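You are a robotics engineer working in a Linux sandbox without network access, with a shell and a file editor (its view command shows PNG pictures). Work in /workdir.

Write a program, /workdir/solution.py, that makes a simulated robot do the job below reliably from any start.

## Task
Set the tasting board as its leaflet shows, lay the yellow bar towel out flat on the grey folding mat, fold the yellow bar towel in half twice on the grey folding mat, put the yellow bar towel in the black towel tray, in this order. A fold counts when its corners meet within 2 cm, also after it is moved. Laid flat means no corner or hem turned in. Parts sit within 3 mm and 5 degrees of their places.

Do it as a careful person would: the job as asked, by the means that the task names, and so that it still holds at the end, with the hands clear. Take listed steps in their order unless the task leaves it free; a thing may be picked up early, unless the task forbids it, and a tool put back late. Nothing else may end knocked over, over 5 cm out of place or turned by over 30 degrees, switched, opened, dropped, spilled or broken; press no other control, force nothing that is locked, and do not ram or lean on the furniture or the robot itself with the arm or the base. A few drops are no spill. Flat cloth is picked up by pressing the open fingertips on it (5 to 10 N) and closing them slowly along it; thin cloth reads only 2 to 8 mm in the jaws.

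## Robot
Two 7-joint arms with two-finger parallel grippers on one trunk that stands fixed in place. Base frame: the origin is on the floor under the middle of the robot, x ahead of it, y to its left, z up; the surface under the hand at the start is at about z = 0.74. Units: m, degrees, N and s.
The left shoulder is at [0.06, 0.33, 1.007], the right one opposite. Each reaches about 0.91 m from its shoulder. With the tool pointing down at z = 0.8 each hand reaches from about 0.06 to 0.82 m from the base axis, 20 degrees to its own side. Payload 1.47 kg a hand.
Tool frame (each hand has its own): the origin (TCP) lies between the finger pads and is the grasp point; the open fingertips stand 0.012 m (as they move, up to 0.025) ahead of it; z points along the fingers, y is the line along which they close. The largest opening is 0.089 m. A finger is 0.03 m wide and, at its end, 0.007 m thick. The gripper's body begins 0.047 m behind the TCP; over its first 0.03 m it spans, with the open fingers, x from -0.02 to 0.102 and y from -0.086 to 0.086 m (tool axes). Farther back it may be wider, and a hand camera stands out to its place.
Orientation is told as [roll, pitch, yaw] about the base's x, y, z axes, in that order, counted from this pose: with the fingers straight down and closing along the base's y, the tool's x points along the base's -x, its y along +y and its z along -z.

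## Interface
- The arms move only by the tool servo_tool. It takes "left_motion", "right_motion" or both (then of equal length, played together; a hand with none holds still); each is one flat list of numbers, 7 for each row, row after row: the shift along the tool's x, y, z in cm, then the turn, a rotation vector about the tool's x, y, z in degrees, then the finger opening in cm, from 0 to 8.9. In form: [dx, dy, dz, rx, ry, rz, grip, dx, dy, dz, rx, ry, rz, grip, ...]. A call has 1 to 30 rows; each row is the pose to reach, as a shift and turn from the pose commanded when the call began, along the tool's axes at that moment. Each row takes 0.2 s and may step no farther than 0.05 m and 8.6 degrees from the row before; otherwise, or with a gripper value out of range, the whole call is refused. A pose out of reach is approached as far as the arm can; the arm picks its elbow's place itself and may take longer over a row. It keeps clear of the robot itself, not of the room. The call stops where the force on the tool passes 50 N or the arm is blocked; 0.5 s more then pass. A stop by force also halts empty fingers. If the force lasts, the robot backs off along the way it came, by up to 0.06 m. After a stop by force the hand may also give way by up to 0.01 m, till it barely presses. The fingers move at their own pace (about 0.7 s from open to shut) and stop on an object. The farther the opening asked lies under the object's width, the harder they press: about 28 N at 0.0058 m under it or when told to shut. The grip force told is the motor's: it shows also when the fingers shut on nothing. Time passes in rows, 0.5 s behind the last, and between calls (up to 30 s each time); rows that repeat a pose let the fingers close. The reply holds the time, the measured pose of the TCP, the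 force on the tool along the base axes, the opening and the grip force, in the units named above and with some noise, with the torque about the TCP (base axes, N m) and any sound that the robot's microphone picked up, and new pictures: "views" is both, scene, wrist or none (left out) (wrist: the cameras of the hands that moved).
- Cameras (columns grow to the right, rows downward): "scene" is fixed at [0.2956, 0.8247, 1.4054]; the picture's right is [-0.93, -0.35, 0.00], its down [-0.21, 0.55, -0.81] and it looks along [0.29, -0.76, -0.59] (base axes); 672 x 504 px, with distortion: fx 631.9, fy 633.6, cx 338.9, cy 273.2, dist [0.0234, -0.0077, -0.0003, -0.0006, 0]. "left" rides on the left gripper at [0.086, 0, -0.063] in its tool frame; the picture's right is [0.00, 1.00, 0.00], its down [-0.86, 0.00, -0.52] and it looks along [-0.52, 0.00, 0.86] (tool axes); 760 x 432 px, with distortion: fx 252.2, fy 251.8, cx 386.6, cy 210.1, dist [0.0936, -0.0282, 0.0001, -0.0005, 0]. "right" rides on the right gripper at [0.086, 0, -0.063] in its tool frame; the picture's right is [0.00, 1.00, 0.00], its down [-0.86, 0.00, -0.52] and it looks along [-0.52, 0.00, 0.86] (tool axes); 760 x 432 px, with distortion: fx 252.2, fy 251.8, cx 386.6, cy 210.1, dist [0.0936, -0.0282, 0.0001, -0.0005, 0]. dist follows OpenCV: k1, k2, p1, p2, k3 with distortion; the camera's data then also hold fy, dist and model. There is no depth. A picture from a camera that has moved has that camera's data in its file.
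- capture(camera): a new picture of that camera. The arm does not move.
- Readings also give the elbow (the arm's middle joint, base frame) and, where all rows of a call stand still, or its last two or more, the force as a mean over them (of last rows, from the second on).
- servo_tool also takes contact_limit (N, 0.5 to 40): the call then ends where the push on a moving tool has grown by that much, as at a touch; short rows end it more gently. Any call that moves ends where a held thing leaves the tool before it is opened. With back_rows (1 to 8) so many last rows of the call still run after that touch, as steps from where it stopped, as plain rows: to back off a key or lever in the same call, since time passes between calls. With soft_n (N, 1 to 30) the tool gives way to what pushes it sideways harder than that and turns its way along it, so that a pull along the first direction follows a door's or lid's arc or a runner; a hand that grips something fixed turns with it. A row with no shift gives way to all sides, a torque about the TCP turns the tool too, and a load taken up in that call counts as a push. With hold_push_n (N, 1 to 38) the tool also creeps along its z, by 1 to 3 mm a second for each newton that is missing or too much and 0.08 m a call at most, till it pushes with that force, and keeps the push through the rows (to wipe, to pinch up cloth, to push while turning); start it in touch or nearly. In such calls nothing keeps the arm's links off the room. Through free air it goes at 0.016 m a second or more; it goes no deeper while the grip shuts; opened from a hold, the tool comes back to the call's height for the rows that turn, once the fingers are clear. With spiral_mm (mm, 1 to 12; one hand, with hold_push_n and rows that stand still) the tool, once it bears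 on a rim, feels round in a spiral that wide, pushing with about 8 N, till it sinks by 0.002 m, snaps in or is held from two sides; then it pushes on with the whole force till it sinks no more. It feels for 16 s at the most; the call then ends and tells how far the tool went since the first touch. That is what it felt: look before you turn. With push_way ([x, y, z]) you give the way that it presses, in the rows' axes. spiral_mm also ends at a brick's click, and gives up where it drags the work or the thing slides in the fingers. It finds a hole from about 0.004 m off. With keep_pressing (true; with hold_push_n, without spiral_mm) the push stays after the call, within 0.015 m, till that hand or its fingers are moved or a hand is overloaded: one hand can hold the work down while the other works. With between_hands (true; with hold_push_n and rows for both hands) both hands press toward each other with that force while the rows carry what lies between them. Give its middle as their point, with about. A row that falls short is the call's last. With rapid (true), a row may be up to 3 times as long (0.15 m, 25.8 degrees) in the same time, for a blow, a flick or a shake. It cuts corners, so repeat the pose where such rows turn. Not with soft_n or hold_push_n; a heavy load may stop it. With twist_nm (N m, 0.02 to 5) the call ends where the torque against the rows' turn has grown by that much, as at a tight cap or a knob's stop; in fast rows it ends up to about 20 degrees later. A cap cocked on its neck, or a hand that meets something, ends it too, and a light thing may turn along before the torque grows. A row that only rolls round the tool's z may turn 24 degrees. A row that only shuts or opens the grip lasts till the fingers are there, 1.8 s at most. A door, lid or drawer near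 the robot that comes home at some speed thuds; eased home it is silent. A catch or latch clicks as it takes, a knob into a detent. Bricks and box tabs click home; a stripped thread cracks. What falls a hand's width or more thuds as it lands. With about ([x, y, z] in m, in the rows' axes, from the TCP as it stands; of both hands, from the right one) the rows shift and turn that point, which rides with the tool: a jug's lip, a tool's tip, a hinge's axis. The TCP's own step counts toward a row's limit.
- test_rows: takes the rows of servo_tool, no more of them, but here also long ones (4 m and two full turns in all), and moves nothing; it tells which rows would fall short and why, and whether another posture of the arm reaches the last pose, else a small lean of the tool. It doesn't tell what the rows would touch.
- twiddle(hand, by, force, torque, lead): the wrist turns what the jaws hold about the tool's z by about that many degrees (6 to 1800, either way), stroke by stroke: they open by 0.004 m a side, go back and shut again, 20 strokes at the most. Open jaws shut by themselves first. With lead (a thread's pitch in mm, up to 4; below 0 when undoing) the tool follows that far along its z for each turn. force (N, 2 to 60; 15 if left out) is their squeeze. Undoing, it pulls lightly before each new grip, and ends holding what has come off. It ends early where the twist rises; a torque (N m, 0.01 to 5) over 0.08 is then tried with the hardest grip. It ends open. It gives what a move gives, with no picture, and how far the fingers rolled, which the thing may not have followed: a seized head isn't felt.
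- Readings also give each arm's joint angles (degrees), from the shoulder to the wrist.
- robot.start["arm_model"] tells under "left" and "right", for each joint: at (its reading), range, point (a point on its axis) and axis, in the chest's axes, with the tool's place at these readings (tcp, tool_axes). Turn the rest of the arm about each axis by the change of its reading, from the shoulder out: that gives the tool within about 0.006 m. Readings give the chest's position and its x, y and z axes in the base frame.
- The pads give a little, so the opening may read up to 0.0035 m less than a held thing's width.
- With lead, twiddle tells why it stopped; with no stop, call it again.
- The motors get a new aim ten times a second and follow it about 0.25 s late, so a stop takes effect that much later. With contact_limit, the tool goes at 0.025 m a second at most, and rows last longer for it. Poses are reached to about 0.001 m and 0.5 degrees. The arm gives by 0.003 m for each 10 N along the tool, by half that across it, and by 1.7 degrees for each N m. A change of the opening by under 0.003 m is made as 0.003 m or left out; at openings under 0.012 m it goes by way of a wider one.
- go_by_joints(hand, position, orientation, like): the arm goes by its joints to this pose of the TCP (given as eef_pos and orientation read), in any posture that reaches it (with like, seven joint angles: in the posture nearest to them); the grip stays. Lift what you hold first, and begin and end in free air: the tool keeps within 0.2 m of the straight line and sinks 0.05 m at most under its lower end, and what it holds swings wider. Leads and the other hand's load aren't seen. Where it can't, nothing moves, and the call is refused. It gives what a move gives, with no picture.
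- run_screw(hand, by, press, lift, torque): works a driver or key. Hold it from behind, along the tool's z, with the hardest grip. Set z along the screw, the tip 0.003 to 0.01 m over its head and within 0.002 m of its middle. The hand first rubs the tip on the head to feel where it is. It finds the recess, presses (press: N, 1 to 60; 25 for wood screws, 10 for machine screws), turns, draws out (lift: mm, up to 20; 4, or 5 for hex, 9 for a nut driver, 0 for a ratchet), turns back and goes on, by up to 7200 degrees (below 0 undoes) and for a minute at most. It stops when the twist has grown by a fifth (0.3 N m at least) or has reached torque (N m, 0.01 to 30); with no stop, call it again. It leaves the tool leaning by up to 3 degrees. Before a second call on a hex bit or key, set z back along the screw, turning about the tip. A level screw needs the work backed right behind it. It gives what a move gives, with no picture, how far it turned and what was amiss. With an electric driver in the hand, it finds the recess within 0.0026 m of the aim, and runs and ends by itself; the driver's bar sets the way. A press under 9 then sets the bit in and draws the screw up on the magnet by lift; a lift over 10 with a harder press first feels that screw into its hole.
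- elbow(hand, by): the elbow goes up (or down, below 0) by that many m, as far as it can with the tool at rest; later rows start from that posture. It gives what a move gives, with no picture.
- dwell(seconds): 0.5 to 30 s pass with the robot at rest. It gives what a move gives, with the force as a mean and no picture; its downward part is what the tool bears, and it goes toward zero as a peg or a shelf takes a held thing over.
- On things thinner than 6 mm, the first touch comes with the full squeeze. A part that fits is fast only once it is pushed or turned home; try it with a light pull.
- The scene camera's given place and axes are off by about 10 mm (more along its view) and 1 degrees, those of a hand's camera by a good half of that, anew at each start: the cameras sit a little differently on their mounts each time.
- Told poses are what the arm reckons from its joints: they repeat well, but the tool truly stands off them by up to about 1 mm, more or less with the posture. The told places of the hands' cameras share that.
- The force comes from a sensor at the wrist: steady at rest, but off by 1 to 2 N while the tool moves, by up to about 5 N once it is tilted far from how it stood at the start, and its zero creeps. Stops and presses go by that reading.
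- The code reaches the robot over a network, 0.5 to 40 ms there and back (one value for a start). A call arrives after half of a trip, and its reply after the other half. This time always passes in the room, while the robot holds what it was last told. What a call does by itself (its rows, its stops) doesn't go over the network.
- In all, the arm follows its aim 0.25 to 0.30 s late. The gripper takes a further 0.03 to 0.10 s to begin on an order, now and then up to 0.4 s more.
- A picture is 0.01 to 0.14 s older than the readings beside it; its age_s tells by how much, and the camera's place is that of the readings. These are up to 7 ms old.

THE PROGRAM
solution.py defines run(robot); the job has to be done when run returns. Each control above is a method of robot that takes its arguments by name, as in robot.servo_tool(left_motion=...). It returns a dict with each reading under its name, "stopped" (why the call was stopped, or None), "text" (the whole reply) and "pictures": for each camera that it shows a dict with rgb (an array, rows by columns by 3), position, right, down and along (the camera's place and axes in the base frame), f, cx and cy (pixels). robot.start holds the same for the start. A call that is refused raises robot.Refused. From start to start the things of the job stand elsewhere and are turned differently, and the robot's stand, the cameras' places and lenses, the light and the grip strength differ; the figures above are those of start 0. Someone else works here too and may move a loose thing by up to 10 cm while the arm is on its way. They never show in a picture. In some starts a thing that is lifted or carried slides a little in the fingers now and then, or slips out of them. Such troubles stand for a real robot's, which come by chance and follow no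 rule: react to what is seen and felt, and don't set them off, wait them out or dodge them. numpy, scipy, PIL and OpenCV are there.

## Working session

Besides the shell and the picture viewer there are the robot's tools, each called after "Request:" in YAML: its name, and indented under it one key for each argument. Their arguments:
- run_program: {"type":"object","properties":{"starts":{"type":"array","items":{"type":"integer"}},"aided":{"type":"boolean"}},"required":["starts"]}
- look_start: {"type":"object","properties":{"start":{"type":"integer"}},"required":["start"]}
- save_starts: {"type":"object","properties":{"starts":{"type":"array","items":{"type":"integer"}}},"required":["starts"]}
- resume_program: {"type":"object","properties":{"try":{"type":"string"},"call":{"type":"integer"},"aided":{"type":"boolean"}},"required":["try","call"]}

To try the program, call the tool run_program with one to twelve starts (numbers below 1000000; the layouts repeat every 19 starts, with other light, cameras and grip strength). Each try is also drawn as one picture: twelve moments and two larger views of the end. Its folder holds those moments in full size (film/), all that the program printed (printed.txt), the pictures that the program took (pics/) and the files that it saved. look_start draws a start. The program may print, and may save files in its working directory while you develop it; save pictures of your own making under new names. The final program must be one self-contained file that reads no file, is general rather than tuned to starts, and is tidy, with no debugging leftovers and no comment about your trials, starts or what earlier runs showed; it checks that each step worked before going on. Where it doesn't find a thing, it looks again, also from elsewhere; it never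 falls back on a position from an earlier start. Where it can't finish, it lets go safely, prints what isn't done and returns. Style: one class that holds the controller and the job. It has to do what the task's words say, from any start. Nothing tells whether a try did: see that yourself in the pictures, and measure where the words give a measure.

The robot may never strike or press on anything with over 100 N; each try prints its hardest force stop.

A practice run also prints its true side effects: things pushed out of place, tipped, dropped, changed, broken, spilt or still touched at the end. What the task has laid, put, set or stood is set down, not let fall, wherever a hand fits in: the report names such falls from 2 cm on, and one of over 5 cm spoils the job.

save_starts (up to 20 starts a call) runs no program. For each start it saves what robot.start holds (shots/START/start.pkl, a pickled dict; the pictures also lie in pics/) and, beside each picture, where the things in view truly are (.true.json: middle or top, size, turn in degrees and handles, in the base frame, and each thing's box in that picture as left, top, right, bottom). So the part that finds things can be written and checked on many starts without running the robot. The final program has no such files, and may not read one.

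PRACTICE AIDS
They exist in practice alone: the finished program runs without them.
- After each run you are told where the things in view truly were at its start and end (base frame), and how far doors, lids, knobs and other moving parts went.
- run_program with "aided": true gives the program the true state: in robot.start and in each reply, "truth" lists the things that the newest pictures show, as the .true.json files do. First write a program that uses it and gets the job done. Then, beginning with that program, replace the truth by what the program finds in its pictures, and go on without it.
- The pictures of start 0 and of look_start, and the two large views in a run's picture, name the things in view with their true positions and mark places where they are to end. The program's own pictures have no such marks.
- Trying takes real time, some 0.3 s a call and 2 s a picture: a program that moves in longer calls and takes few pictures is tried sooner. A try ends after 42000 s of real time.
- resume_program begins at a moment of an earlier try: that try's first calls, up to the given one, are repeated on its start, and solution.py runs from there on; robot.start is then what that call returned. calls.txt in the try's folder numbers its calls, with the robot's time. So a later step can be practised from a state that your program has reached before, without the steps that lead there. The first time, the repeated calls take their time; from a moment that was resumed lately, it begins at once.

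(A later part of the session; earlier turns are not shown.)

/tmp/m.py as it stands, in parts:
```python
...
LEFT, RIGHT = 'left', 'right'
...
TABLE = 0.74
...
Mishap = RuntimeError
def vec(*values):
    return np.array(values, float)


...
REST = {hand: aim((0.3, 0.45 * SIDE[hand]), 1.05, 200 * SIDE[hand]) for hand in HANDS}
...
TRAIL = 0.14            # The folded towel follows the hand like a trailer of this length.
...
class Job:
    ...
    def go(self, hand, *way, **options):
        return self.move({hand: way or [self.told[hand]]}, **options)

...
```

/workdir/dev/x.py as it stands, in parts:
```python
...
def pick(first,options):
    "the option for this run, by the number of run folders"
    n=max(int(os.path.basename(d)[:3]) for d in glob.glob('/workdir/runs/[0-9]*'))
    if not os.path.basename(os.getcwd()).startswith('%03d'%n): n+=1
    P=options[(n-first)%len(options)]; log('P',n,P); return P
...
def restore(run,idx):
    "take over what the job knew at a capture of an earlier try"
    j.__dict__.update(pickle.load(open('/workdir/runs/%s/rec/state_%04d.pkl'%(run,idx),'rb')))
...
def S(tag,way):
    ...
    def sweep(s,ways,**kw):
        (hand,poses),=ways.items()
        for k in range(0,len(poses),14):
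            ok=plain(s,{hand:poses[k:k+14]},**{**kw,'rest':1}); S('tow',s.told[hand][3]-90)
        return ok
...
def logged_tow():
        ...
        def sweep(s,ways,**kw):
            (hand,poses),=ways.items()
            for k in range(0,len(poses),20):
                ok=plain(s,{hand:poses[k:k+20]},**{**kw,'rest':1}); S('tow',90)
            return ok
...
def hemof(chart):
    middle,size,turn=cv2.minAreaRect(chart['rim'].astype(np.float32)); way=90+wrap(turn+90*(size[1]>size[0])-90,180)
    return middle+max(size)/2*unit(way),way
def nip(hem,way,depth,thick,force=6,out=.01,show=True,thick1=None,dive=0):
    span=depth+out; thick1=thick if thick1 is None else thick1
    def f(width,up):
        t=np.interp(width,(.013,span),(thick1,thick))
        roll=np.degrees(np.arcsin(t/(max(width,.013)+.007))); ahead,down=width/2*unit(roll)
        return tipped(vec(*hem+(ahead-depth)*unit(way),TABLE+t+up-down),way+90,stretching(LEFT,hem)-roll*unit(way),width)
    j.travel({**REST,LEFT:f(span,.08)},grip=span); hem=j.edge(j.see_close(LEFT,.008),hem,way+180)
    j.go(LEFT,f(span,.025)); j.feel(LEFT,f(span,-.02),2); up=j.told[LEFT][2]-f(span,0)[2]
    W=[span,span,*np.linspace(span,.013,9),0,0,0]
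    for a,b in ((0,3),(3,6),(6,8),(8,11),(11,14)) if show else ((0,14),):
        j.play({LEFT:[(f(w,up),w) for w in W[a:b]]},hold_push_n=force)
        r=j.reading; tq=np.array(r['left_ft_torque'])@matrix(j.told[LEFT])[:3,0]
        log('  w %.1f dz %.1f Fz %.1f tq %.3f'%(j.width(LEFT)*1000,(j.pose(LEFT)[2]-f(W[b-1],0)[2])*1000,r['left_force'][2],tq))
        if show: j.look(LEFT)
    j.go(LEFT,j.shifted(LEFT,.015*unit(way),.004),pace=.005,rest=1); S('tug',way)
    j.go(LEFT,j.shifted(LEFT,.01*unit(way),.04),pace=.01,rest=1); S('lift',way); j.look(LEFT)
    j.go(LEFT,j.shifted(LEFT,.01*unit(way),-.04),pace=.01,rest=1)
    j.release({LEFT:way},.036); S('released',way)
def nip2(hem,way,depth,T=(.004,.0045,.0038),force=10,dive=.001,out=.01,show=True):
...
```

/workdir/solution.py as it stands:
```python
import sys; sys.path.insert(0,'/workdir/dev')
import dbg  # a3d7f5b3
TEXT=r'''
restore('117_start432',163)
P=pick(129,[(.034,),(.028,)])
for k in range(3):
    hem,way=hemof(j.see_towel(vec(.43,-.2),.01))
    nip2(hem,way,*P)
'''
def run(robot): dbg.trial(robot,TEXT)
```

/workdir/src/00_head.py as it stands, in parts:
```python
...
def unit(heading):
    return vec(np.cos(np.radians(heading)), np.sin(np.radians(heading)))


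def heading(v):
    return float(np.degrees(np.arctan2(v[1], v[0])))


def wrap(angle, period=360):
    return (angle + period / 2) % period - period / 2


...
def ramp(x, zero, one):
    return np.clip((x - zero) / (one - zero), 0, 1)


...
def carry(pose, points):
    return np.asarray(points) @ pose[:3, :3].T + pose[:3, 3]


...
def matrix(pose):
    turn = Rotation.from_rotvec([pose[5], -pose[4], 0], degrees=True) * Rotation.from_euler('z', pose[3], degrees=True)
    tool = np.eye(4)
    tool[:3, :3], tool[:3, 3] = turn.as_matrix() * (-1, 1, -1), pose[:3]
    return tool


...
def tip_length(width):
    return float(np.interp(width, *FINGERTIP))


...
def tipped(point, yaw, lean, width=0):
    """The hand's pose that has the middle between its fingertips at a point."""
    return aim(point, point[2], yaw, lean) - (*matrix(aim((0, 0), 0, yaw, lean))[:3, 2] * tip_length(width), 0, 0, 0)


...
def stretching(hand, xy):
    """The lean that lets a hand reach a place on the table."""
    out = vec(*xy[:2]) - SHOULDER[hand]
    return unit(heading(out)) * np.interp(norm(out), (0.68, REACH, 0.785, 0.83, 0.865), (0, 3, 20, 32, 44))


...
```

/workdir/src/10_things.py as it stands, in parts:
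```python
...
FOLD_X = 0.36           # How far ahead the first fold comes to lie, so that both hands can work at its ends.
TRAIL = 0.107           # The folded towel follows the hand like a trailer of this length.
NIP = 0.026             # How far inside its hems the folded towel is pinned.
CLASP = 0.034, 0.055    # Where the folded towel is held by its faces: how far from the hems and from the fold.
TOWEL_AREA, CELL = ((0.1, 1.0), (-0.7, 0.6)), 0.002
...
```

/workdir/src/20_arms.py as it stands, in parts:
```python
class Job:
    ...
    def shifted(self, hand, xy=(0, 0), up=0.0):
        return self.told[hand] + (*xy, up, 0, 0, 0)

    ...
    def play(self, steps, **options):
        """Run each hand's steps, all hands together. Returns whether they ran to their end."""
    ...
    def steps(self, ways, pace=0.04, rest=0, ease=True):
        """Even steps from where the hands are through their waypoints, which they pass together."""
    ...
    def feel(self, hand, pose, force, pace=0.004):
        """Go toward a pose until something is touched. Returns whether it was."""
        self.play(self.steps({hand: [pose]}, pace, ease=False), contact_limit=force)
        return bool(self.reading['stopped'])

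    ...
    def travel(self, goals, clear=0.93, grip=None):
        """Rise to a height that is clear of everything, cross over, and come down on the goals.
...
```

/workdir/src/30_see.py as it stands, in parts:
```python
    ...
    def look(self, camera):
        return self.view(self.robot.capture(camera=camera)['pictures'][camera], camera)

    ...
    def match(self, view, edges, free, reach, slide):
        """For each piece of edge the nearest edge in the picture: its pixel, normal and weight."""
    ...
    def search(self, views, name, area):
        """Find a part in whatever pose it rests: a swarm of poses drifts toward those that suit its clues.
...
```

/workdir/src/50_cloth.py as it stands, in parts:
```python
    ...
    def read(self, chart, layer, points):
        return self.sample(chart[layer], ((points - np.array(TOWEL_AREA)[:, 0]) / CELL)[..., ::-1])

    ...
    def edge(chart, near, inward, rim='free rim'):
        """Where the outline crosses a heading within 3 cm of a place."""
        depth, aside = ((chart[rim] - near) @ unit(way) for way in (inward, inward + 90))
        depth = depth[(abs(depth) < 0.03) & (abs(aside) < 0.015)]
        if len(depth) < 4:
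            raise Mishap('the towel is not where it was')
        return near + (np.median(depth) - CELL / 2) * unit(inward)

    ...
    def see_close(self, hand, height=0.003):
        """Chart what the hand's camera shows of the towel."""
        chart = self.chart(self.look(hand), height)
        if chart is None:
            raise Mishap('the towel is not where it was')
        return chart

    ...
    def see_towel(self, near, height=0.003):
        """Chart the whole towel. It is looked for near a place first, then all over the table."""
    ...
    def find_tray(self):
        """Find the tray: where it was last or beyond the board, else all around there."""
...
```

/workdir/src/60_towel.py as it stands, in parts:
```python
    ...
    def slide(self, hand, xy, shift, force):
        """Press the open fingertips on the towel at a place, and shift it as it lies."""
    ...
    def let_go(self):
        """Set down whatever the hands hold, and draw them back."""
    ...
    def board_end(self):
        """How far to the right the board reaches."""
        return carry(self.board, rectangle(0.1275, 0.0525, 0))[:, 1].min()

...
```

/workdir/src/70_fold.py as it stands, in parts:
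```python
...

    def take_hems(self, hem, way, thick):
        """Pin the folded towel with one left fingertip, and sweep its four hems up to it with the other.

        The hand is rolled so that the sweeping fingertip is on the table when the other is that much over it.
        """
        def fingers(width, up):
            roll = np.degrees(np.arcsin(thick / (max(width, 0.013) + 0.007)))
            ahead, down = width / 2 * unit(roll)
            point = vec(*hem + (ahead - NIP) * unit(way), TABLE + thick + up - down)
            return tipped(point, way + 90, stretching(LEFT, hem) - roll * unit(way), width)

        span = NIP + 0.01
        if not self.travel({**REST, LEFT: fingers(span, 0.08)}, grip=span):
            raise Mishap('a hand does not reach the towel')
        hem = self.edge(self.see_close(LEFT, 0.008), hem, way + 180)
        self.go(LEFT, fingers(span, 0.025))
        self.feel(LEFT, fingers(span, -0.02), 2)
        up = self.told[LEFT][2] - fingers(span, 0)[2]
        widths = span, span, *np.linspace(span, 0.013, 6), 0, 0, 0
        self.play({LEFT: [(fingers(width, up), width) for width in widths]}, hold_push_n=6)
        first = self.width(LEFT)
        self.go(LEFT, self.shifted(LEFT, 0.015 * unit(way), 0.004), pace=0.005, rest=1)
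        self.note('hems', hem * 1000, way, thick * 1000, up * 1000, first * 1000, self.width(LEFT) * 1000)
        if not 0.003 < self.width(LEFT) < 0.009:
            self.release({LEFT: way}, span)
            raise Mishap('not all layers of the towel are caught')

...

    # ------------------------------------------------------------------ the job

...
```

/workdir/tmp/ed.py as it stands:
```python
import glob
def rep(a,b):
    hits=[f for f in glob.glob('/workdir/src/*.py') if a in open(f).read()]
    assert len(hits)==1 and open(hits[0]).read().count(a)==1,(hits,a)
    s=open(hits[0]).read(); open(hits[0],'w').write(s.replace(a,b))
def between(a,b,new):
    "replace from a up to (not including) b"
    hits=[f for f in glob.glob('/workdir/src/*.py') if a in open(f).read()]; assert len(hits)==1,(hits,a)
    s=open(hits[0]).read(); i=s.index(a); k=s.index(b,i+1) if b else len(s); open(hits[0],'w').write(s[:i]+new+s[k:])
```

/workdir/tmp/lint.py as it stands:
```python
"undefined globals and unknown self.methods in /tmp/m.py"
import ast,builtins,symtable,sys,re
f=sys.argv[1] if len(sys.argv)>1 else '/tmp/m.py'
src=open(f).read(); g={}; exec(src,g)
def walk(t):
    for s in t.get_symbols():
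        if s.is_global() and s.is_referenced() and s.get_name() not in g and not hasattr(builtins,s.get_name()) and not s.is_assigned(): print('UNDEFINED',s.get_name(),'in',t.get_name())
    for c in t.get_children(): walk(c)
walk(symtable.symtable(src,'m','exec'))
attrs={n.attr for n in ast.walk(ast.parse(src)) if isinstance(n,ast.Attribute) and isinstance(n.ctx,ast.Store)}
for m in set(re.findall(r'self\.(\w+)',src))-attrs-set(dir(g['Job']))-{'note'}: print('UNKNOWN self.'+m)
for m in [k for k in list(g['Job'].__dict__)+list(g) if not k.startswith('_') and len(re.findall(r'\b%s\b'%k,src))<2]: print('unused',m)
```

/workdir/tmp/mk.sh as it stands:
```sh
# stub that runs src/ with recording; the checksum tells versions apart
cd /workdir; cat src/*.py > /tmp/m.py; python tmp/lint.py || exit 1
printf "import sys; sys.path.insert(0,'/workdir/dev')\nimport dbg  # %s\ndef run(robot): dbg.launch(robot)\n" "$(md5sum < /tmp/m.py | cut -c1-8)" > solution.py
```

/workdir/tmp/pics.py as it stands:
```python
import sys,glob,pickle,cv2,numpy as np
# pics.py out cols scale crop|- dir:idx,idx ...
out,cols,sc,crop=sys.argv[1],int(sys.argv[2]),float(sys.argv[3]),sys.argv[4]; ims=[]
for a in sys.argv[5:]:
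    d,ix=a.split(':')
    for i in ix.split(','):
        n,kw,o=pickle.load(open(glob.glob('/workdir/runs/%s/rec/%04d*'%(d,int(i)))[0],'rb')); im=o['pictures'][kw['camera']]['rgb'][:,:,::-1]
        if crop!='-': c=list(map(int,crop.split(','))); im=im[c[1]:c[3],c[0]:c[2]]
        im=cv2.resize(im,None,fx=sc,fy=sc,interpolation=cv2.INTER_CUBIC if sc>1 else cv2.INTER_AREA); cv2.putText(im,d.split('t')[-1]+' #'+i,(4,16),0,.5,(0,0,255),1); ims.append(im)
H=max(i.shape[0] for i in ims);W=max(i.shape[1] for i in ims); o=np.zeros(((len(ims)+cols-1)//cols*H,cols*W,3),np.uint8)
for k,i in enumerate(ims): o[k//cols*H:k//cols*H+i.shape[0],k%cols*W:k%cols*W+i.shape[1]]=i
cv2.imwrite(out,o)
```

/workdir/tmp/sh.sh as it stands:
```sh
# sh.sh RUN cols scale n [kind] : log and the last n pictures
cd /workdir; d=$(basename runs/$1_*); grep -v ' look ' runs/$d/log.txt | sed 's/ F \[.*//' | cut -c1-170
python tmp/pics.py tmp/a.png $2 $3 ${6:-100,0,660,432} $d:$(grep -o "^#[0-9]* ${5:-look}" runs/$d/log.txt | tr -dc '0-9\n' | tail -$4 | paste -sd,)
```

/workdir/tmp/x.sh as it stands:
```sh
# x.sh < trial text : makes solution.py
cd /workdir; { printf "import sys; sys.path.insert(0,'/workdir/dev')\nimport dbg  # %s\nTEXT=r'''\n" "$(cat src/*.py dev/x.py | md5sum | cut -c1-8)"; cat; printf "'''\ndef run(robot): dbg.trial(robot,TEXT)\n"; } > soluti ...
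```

Request:
resume_program:
  try: "117_start432"
  call: 163
  aided: true

```text
start 432: the program ran to its end; ended at 467 s after 55 calls; force stops 0; side effects: none; picture: runs/130_start432/film.png
truly, at the start (base frame, m): tasting board middle [0.489, 0.162, 0.752], turned -85.0 degrees; orange tasting cup middle [0.283, 0.397, 0.766], turned -84.0 degrees; orange name sign middle [0.321, 0.263, 0.78], turned 1.0 degrees; green tasting cup middle [0.29, 0.081, 0.766], turned 174.0 degrees; green name sign middle [0.362, 0.133, 0.78], turned 158.0 degrees; purple tasting cup middle [0.359, 0.21, 0.766], turned 85.0 degrees; purple name sign middle [0.273, 0.32, 0.78], turned -104.0 degrees; cocoa shaker middle [0.353, 0.076, 0.769], turned -56.0 degrees; yellow bar towel middle [0.676, -0.088, 0.744], its own corners [[0.638, 0.101, 0.741], [0.703, -0.044, 0.743], [0.692, -0.173, 0.743], [0.632, 0.033, 0.742]], 44% lying open; grey folding mat top [0.42, -0.2, 0.74], turned 90.0 degrees; black towel tray inside top [0.67, 0.255, 0.744], turned 90.0 degrees; black towel tray middle [0.67, 0.255, 0.752], turned -90.0 degrees
truly, at the end (base frame, m): tasting board middle [0.489, 0.162, 0.752], turned -85.0 degrees; orange tasting cup middle [0.283, 0.397, 0.766], turned -84.0 degrees; orange name sign middle [0.321, 0.263, 0.78], turned 1.0 degrees; green tasting cup middle [0.29, 0.081, 0.766], turned 174.0 degrees; green name sign middle [0.362, 0.135, 0.78], turned 164.0 degrees; purple tasting cup middle [0.359, 0.21, 0.766], turned 85.0 degrees; purple name sign middle [0.273, 0.32, 0.78], turned -104.0 degrees; cocoa shaker middle [0.353, 0.076, 0.769], turned -56.0 degrees; yellow bar towel middle [0.419, -0.042, 0.746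], its own corners [[0.454, 0.06, 0.779], [0.452, 0.06, 0.767], [0.443, 0.065, 0.765], [0.447, 0.038, 0.745]], 26% lying open; grey folding mat top [0.42, -0.2, 0.74], turned 90.0 degrees; black towel tray inside top [0.674, 0.256, 0.744], turned 89.0 degrees; orange t-shirt middle [0.41, -0.605, 0.749], its own corners (two of the hem, then the upper outer ends) [[0.438, -0.589, 0.748], [0.516, -0.511, 0.755], [0.49, -0.829, 0.741], [0.511, -0.538, 0.748]], the middle of its top edge [0.534, -0.574, 0.742], 46% lying open; black towel tray middle [0.674, 0.256, 0.752], turned -91.0 degrees
```

```bash
cd /workdir && for n in 129 130; do grep -v look runs/${n}_*/log.txt | sed 's/ F \[.*//'; done; cat > tmp/after.py <<'E'
import sys,re
# indices of the looks that follow a line with a pattern
L=open(sys.argv[1]+'/log.txt').read().split('\n'); print(','.join(re.match(r'#(\d+)',L[i+1]).group(1) for i,l in enumerate(L[:-1]) if re.search(sys.argv[2],l) and ' look ' in L[i+1]))
E
python tmp/pics.py tmp/a.png 6 .85 230,120,560,400 129_start432:$(python tmp/after.py runs/129_start432 'tq|S lift') 130_start432:$(python tmp/after.py runs/130_start432 'tq|S lift')
```

```text
P 129 (0.034,)
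  w 4.4 dz 0.3 Fz 10.6 tq 0.164
#12 S lift 4.4 [483 -84 781] al [-16   0   5  11] lat [ 1  5 -3 -3] z [67 47 47  1] max 71 w 4.0 44.5
#17 S released [490 -48 747] al [ 3 -1  3 -5] lat [ 3  5 -2 -5] z [11  8  7  1] max 14 w 35.5 44.5
  w 4.7 dz 0.8 Fz 10.0 tq 0.071
#31 S lift 4.7 [490 -39 782] al [-4 -4 -2 11] lat [-3  4  0 -2] z [58 51 52  6] max 54 w 4.4 43.5
#36 S released [496  -2 747] al [ 3  1  3 -7] lat [ 3  5 -2 -5] z [11  8  8  1] max 15 w 36.5 43.5
  w 4.4 dz 0.3 Fz 9.9 tq 0.134
#49 S lift 4.4 [494  11 782] al [-11  -2   2  11] lat [-5  1  5  0] z [59 49 54  7] max 56 w 4.4 44.1
#54 S released [501  44 746] al [ 0  0  4 -4] lat [ 1  3 -2 -2] z [10  7  6  1] max 10 w 35.5 44.1
P 130 (0.028,)
  w 3.2 dz 1.0 Fz 10.2 tq 0.018
#12 S lift 2.9 [470 -83 795] al [-10  -7  -7  24] lat [  8   0   3 -12] z [81 68 68  1] max 89 w 2.9 38.4
#17 S released [482 -36 745] al [ 0 -3  4 -2] lat [ 0 -1  4 -4] z [10  5  5  1] max 10 w 35.5 38.0
  w 4.4 dz 0.2 Fz 11.9 tq 0.134
#31 S lift 4.4 [468 -22 791] al [-10  -4  -2  15] lat [-3  0  8 -5] z [74 63 65  1] max 77 w 4.4 37.6
#36 S released [470  20 746] al [ 0 -3  4 -1] lat [-3  1  7 -5] z [10  5  7  1] max 14 w 35.9 37.6
  w 5.1 dz -0.2 Fz 10.0 tq 0.109
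#50 S lift 5.1 [455  31 786] al [-5  0  7 -2] lat [-6 -1  9 -2] z [72 62 50  1] max 71 w 3.6 37.6
#55 S released [449  56 764] al [  3   4  10 -17] lat [-6 -4  4  6] z [39 27 25  5] max 41 w 35.9 37.6
```

View /workdir/tmp/a.png

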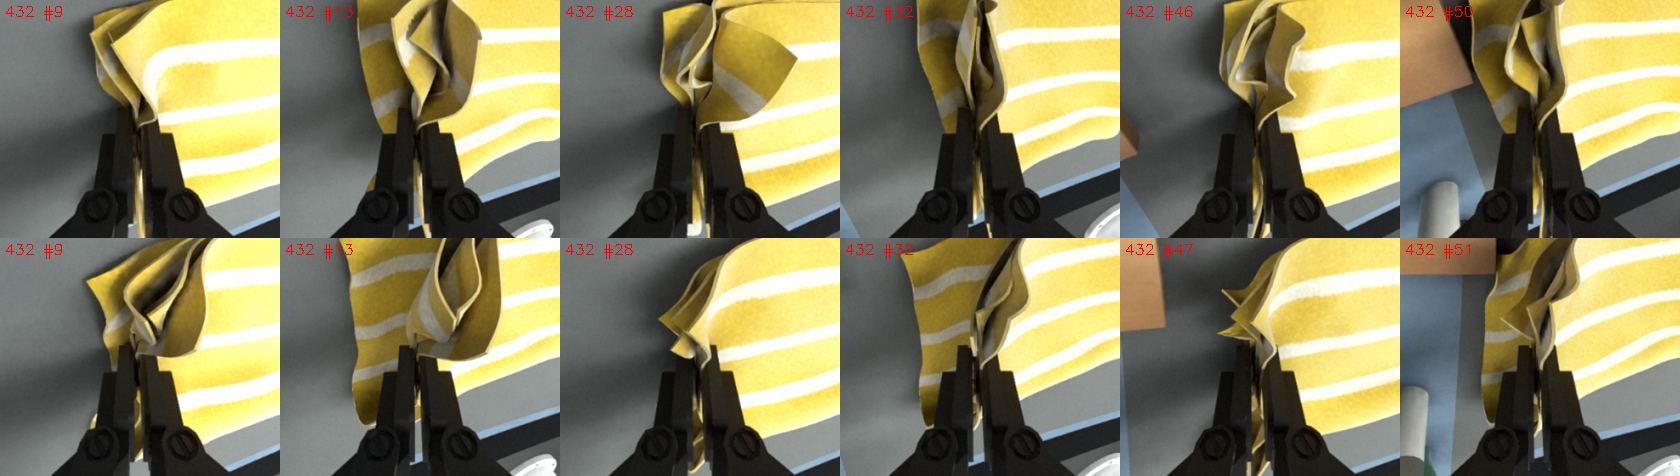

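```bash
cd /workdir && sed -i 's/    j.go(LEFT,j.shifted(LEFT,.01\*unit(way),-.04),pace=.01,rest=1)/    j.go(LEFT,j.shifted(LEFT,0*unit(way),-.04),pace=.01,rest=1)/' dev/x.py && sh tmp/x.sh <<'E'
restore('117_start432',163)
P=pick(131,[(.052,),(.064,)])
for k in range(2):
    hem,way=hemof(j.see_towel(vec(.43,-.2),.01))
    nip2(hem,way,*P); j.look(LEFT)
E
```

```text
(no output)
```

Request:
resume_program:
  try: "117_start432"
  call: 163
  aided: true

```text
start 432: the program ran to its end; ended at 429 s after 37 calls; force stops 0; side effects: none; picture: runs/131_start432/film.png
truly, at the start (base frame, m): tasting board middle [0.489, 0.162, 0.752], turned -85.0 degrees; orange tasting cup middle [0.283, 0.397, 0.766], turned -84.0 degrees; orange name sign middle [0.321, 0.263, 0.78], turned 1.0 degrees; green tasting cup middle [0.29, 0.081, 0.766], turned 174.0 degrees; green name sign middle [0.362, 0.133, 0.78], turned 158.0 degrees; purple tasting cup middle [0.359, 0.21, 0.766], turned 85.0 degrees; purple name sign middle [0.273, 0.32, 0.78], turned -104.0 degrees; cocoa shaker middle [0.353, 0.076, 0.769], turned -56.0 degrees; yellow bar towel middle [0.676, -0.088, 0.744], its own corners [[0.638, 0.101, 0.741], [0.703, -0.044, 0.743], [0.692, -0.173, 0.743], [0.632, 0.033, 0.742]], 44% lying open; grey folding mat top [0.42, -0.2, 0.74], turned 90.0 degrees; black towel tray inside top [0.67, 0.255, 0.744], turned 90.0 degrees; black towel tray middle [0.67, 0.255, 0.752], turned -90.0 degrees
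truly, at the end (base frame, m): tasting board middle [0.489, 0.162, 0.752], turned -85.0 degrees; orange tasting cup middle [0.283, 0.397, 0.766], turned -84.0 degrees; orange name sign middle [0.321, 0.263, 0.78], turned 1.0 degrees; green tasting cup middle [0.29, 0.081, 0.766], turned 174.0 degrees; green name sign middle [0.362, 0.133, 0.78], turned 158.0 degrees; purple tasting cup middle [0.359, 0.21, 0.766], turned 85.0 degrees; purple name sign middle [0.273, 0.32, 0.78], turned -104.0 degrees; cocoa shaker middle [0.353, 0.076, 0.769], turned -56.0 degrees; yellow bar towel middle [0.429, -0.143, 0.747], its own corners [[0.482, -0.04, 0.755], [0.484, -0.05, 0.744], [0.481, -0.036, 0.741], [0.468, -0.052, 0.741]], 26% lying open; grey folding mat top [0.42, -0.2, 0.74], turned 90.0 degrees; black towel tray inside top [0.674, 0.256, 0.744], turned 89.0 degrees; orange t-shirt middle [0.41, -0.605, 0.749], its own corners (two of the hem, then the upper outer ends) [[0.438, -0.589, 0.748], [0.516, -0.511, 0.755], [0.49, -0.829, 0.741], [0.511, -0.538, 0.748]], the middle of its top edge [0.534, -0.574, 0.742], 46% lying open; black towel tray middle [0.674, 0.256, 0.752], turned -91.0 degrees
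```

Request:
resume_program:
  try: "117_start432"
  call: 163
  aided: true

```text
start 432: the program ran to its end; ended at 433 s after 38 calls; force stops 0; side effects: none; picture: runs/132_start432/film.png
truly, at the start (base frame, m): tasting board middle [0.489, 0.162, 0.752], turned -85.0 degrees; orange tasting cup middle [0.283, 0.397, 0.766], turned -84.0 degrees; orange name sign middle [0.321, 0.263, 0.78], turned 1.0 degrees; green tasting cup middle [0.29, 0.081, 0.766], turned 174.0 degrees; green name sign middle [0.362, 0.133, 0.78], turned 158.0 degrees; purple tasting cup middle [0.359, 0.21, 0.766], turned 85.0 degrees; purple name sign middle [0.273, 0.32, 0.78], turned -104.0 degrees; cocoa shaker middle [0.353, 0.076, 0.769], turned -56.0 degrees; yellow bar towel middle [0.676, -0.088, 0.744], its own corners [[0.638, 0.101, 0.741], [0.703, -0.044, 0.743], [0.692, -0.173, 0.743], [0.632, 0.033, 0.742]], 44% lying open; grey folding mat top [0.42, -0.2, 0.74], turned 90.0 degrees; black towel tray inside top [0.67, 0.255, 0.744], turned 90.0 degrees; black towel tray middle [0.67, 0.255, 0.752], turned -90.0 degrees
truly, at the end (base frame, m): tasting board middle [0.489, 0.162, 0.752], turned -85.0 degrees; orange tasting cup middle [0.283, 0.397, 0.766], turned -84.0 degrees; orange name sign middle [0.321, 0.263, 0.78], turned 1.0 degrees; green tasting cup middle [0.29, 0.081, 0.766], turned 174.0 degrees; green name sign middle [0.362, 0.133, 0.78], turned 158.0 degrees; purple tasting cup middle [0.359, 0.21, 0.766], turned 85.0 degrees; purple name sign middle [0.273, 0.32, 0.78], turned -104.0 degrees; cocoa shaker middle [0.353, 0.076, 0.769], turned -56.0 degrees; yellow bar towel middle [0.426, -0.113, 0.746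], its own corners [[0.491, -0.017, 0.75], [0.493, -0.024, 0.745], [0.492, -0.012, 0.745], [0.482, -0.038, 0.741]], 26% lying open; grey folding mat top [0.42, -0.2, 0.74], turned 90.0 degrees; black towel tray inside top [0.674, 0.256, 0.744], turned 89.0 degrees; orange t-shirt middle [0.41, -0.605, 0.749], its own corners (two of the hem, then the upper outer ends) [[0.438, -0.589, 0.748], [0.516, -0.511, 0.755], [0.49, -0.829, 0.741], [0.511, -0.538, 0.748]], the middle of its top edge [0.534, -0.574, 0.742], 46% lying open; black towel tray middle [0.674, 0.256, 0.752], turned -91.0 degrees
```

```bash
cd /workdir && for n in 131 132; do grep -v look runs/${n}_*/log.txt | sed 's/ F \[.*//'; done; python tmp/pics.py tmp/a.png 6 .75 200,60,590,400 131_start432:$(python tmp/after.py runs/131_start432 'tq|S lift|S rel') 132_start432:$(python tmp/after.py runs/132_start432 'tq|S lift|S rel')
```

```text
P 131 (0.052,)
  w 7.2 dz -0.2 Fz 7.6 tq 0.112
#12 S lift 6.8 [483 -92 797] al [-15  -4   9  10] lat [-5 -2  0  7] z [76 56 52 44] max 42 w 6.5 61.9
#17 S released [483 -68 748] al [ 1 -9  5  3] lat [ 1 -3 -3  6] z [18  7  6  1] max 17 w 35.9 61.9
  w 7.2 dz -0.2 Fz 9.3 tq 0.046
#31 S lift 6.5 [472 -69 798] al [-17  -6  15   7] lat [-9 -9 10  8] z [87 64 43 38] max 57 w 4.7 61.9
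#36 S released [479 -44 745] al [ 4 -6  8 -7] lat [-4 -5 -3 11] z [15  4  1  1] max 23 w 35.9 61.9
P 132 (0.064,)
  w 6.1 dz -0.6 Fz 8.3 tq 0.229
#12 S lift 6.1 [476 -89 795] al [-7 -1  8  0] lat [-9  2  5  2] z [82 53 46 39] max 45 w 5.5 73.9
#17 S released [482 -48 745] al [ 0 -7  4  2] lat [-1 -2 -2  5] z [12  5  1  1] max 12 w 35.5 73.9
  w 10.8 dz 0.6 Fz 8.6 tq 0.213
#32 S lift 10.8 [470 -58 785] al [ 0  0  6 -6] lat [-14   5   8   1] z [68 46 35 32] max 39 w 10.8 73.9
#37 S released [490 -23 745] al [  6  -2  11 -15] lat [-2 -3 -3  9] z [10  5  5  1] max 28 w 35.9 73.9
```

View /workdir/tmp/a.png

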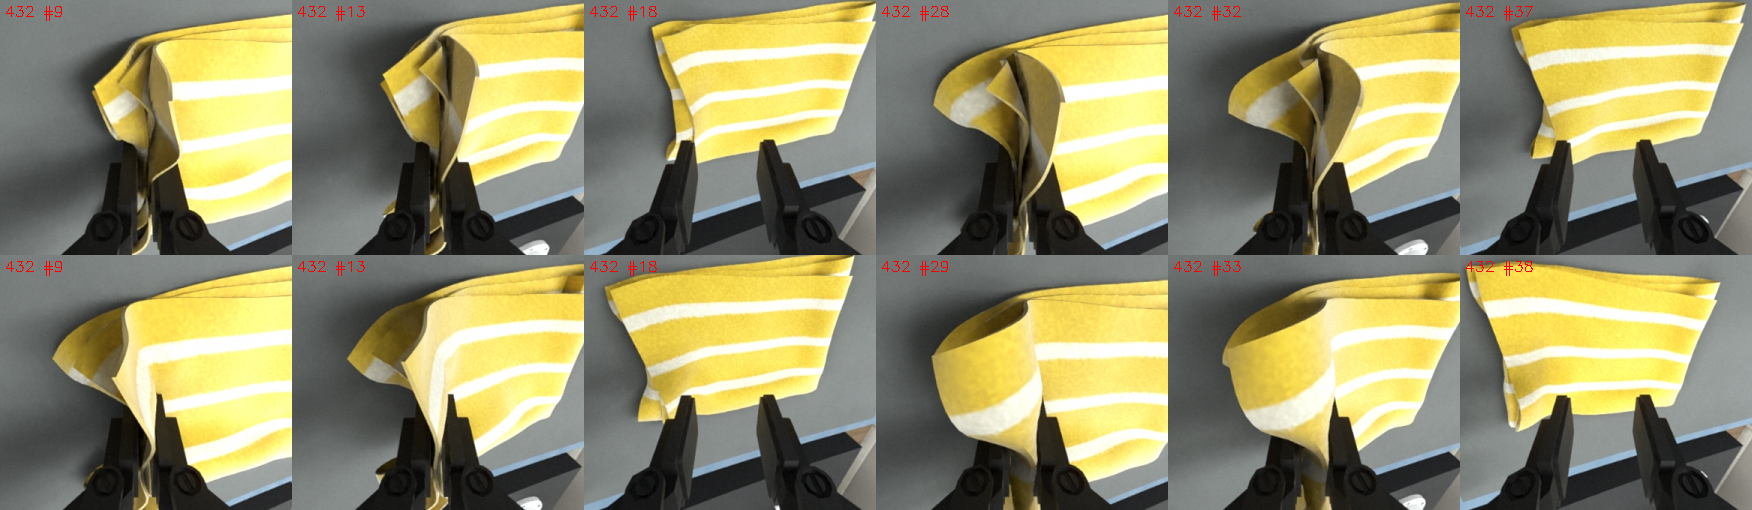

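```bash
cd /workdir/tmp && python - <<'E'
from ed import *
between('    def take_hems(','    # ------------------------------------------------------------------ the job','''    def take_hems(self, hem, way):
        """Pin the folded towel with one left fingertip, and sweep its four hems up to it with the other.

        The hand is rolled so that the sweeping fingertip stays on the table while the other presses on the cloth.
        """
        def fingers(width, up):
            width = max(width, 0.005)
            thick = np.interp(width, (0.005, 0.013, 0.03), (0.004, 0.0045, 0.0038))
            roll = np.degrees(np.arcsin(thick / (width + 0.007)))
            ahead, down = width / 2 * unit(roll)
            point = vec(*hem + (ahead - NIP) * unit(way), TABLE + thick + up - down)
            return tipped(point, way + 90, stretching(LEFT, hem) - roll * unit(way), width)

        span = NIP + 0.01
        if not self.travel({**REST, LEFT: fingers(span, 0.08)}, grip=span):
            raise Mishap('a hand does not reach the towel')
        hem = self.edge(self.see_close(LEFT, 0.008), hem, way + 180)
        self.go(LEFT, fingers(span, 0.025))
        self.feel(LEFT, fingers(span, -0.02), 2)
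        up = self.told[LEFT][2] - fingers(span, 0)[2]
        widths = span, span, *np.linspace(span, 0.013, 10), 0, 0, 0
        self.play({LEFT: [(fingers(width, up - 0.001 * (width == 0)), width) for width in widths]}, hold_push_n=10)
        first = self.width(LEFT)
        self.go(LEFT, self.shifted(LEFT, 0.01 * unit(way), 0.03), pace=0.006, rest=1)
        self.note('hems', hem * 1000, way, up * 1000, first * 1000, self.width(LEFT) * 1000)
        self.look(LEFT)
        if self.width(LEFT) < 0.003:
            self.set_hems(way)
            raise Mishap('not all layers of the towel are caught')

    def set_hems(self, way):
        """Set the held hems down, and draw the towel back a little with the rear fingertip, so that they unroll."""
        def fingers(width, up, back=0):
            point = vec(*rear + (width / 2 - back) * unit(way), TABLE + up + width / 2 * np.sin(np.radians(20)))
            return tipped(point, self.told[LEFT][3], stretching(LEFT, rear) + 20 * unit(way), width)

        tool = matrix(self.told[LEFT])
        rear = (tool[:3, 3] + tool[:3, 2] * tip_length(0))[:2]
        self.go(LEFT, fingers(0, 0.02), pace=0.01)
        self.play({LEFT: [(fingers(width, 0.02), width) for width in (0, 0.013, 0.025, 0.037, 0.05, 0.05)]})
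        self.feel(LEFT, fingers(0.05, 0), 2)
        up = self.told[LEFT][2] - fingers(0.05, 0)[2]
        self.note('set', up * 1000)
        self.play(self.steps({LEFT: [fingers(0.05, up, BACK)]}, pace=0.004), hold_push_n=3)
        self.go(LEFT, self.shifted(LEFT, up=0.08), pace=0.02)

    def tow(self, way, knots):
        """Draw the folded towel by its hems through (x, y, height) knots. Returns its heading then.

        It stays flat, since its halves would slide apart if they hung. The hand turns as the towel trails it.
        """
        tool, lean = matrix(self.told[LEFT]), self.told[LEFT][4:]
        knots = np.array([tool[:3, 3] + tool[:3, 2] * tip_length(0) - (0, 0, TABLE), *knots])
        marks = np.r_[0, np.cumsum(norm(np.diff(knots, axis=0), axis=1))]
        tail, poses = knots[0, :2] - TRAIL * unit(way), []
        for mark in np.linspace(0, marks[-1], int(marks[-1] / 0.005) + 2)[1:]:
            *xy, up = (np.interp(mark, marks, values) for values in knots.T)
            way += wrap(heading(xy - tail) - way)
            tail = xy - TRAIL * unit(way)
            poses.append(tipped(vec(*xy, TABLE + up), way + 90, stretching(LEFT, xy) + lean * ramp(mark, 0.05, 0)))
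        self.sweep({LEFT: poses}, pace=0.012, rest=2)
        self.note('towed', way, self.width(LEFT) * 1000)
        return way

    def stow(self, chart):
        """Draw the folded towel round behind the board and over the rim into the tray."""
        way = 90
        for tries in itertools.count():
            self.find_tray()
            inside = carry(np.linalg.inv(self.tray), np.c_[chart['rim'], np.zeros(len(chart['rim']))])[:, :2]
            self.note('in tray', inside.min(0) * 1000, inside.max(0) * 1000)
            if (abs(inside) < (0.1, 0.135)).all():
                return
            if tries == 5:
                raise RuntimeError('the towel is not in the tray')
            middle, size, turn = cv2.minAreaRect(chart['rim'].astype(np.float32))
            way += wrap(turn + 90 * (size[1] > size[0]) - way, 180)
            hem = middle + max(size) / 2 * unit(way)
            try:
                if self.tray[1, 3] - middle[1] < 0.04:
                    self.slide(LEFT, vec(*middle), self.tray[:2, 3] - middle, 4)
                else:
                    self.take_hems(hem, way)
                    way = self.tow(way, self.course(hem - NIP * unit(way)))
                    self.set_hems(way)
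                    middle = self.told[LEFT][:2] - 0.06 * unit(way)
            except Mishap as error:
                self.note('mishap', error)
                self.let_go()
            chart = self.see_towel(vec(*middle), 0.012)

    def course(self, start):
        """The (x, y, height) knots that lead the hand from a place round the board's end and along the tray."""
        along = unit(90 + wrap(heading(self.tray[:2, 1]) - 90, 180))
        lane = [(*self.tray[:2, 3] + (0.005, 0) + mark * along, up) for mark, up in (
            (-0.25, 0.03), (-0.19, 0.06), (-0.1, 0.06), (-0.02, 0.035), (0.118 - NIP, 0.02))]
        bend = [(lane[0][0] - 0.07, min(start[1] + 0.03, self.board_end() - 0.12), 0.02)] * int(start[0] < lane[0][0] - 0.08)
        return bend + [knot for knot in lane[:-1] if knot[1] > start[1] + 0.03] + lane[-1:]

''')
rep('''TRAIL = 0.107           # The folded towel follows the hand like a trailer of this length.
NIP = 0.026             # How far inside its hems the folded towel is pinned.
''','''TRAIL = 0.09            # The folded towel follows the hand like a trailer of this length.
NIP = 0.06              # How far inside its hems the folded towel is pinned, so that all layers can buckle.
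BACK = 0.015
''')
E
cd .. && sh tmp/mk.sh; sh tmp/x.sh <<'E'
restore('117_start432',163)
chart=j.see_towel(vec(.43,-.2),.01); logged_tow()
j.stow(chart); S('end',90)
E
```

```text
(no output)
```

Request:
resume_program:
  try: "117_start432"
  call: 163
  aided: true

```text
start 432: the program ran to its end; ended at 428 s after 37 calls; force stops 0; side effects: none; picture: runs/133_start432/film.png
truly, at the start (base frame, m): tasting board middle [0.489, 0.162, 0.752], turned -85.0 degrees; orange tasting cup middle [0.283, 0.397, 0.766], turned -84.0 degrees; orange name sign middle [0.321, 0.263, 0.78], turned 1.0 degrees; green tasting cup middle [0.29, 0.081, 0.766], turned 174.0 degrees; green name sign middle [0.362, 0.133, 0.78], turned 158.0 degrees; purple tasting cup middle [0.359, 0.21, 0.766], turned 85.0 degrees; purple name sign middle [0.273, 0.32, 0.78], turned -104.0 degrees; cocoa shaker middle [0.353, 0.076, 0.769], turned -56.0 degrees; yellow bar towel middle [0.676, -0.088, 0.744], its own corners [[0.638, 0.101, 0.741], [0.703, -0.044, 0.743], [0.692, -0.173, 0.743], [0.632, 0.033, 0.742]], 44% lying open; grey folding mat top [0.42, -0.2, 0.74], turned 90.0 degrees; black towel tray inside top [0.67, 0.255, 0.744], turned 90.0 degrees; black towel tray middle [0.67, 0.255, 0.752], turned -90.0 degrees
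truly, at the end (base frame, m): tasting board middle [0.489, 0.162, 0.752], turned -85.0 degrees; orange tasting cup middle [0.283, 0.397, 0.766], turned -84.0 degrees; orange name sign middle [0.321, 0.263, 0.78], turned 1.0 degrees; green tasting cup middle [0.29, 0.081, 0.766], turned 174.0 degrees; green name sign middle [0.362, 0.133, 0.78], turned 158.0 degrees; purple tasting cup middle [0.359, 0.21, 0.766], turned 85.0 degrees; purple name sign middle [0.273, 0.32, 0.78], turned -104.0 degrees; cocoa shaker middle [0.353, 0.076, 0.769], turned -56.0 degrees; yellow bar towel middle [0.679, 0.261, 0.749], its own corners [[0.737, 0.361, 0.756], [0.739, 0.357, 0.749], [0.74, 0.365, 0.745], [0.742, 0.351, 0.745]], 27% lying open; grey folding mat top [0.42, -0.2, 0.74], turned 90.0 degrees; black towel tray inside top [0.674, 0.256, 0.744], turned 89.0 degrees; orange t-shirt middle [0.41, -0.605, 0.749], its own corners (two of the hem, then the upper outer ends) [[0.438, -0.589, 0.748], [0.516, -0.511, 0.755], [0.49, -0.829, 0.741], [0.511, -0.538, 0.748]], the middle of its top edge [0.534, -0.574, 0.742], 46% lying open; black towel tray middle [0.674, 0.256, 0.752], turned -91.0 degrees
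```

```bash
cd /workdir && sh tmp/sh.sh 133 4 .7 11 '\(look\|S\)'
```

```text
  t378 in tray [-312.047 -558.293] [-157.28  -344.288]
  t393 hems [424.736 -86.953] 93.521 -0.35 5.1 4.7
#15 S tow [ 568 -150  787] al [-21  -1  16   7] lat [ 22  -1 -11  -9] z [65 55 38 31] max 56 w 4.4 69.9
#17 S tow [ 649 -132  787] al [-14   1  11   3] lat [ 27  -2 -15 -10] z [65 55 38 31] max 55 w 4.4 69.9
#19 S tow [712 -34 793] al [-22   2  15   6] lat [ 21  -1 -10  -8] z [72 60 44 36] max 55 w 4.4 69.9
#21 S tow [728  75 822] al [-29   3  17   9] lat [11 -2 -4 -4] z [102  91  72  62] max 57 w 4.4 69.9
#23 S tow [730 183 814] al [-29   3  17  10] lat [ 4 -1  0 -2] z [95 84 65 53] max 57 w 4.4 69.9
#25 S tow [730 283 789] al [-30   2  17  10] lat [ 2 -1  1 -1] z [70 59 39 29] max 57 w 4.4 69.9
#27 S tow [730 323 782] al [-30   1  19  11] lat [ 1 -2  3 -2] z [63 53 32 21] max 58 w 4.4 69.9
  t414 towed 87.678 4.4
  t419 set 8.755
  t428 in tray [ -71.745 -102.828] [ 81.413 109.348]
#37 S end [740 358 749] al [ 3 -2  7 -8] lat [ 3  1  0 -2] z [16  9  5  5] max 15 w 88.7 88.7
```

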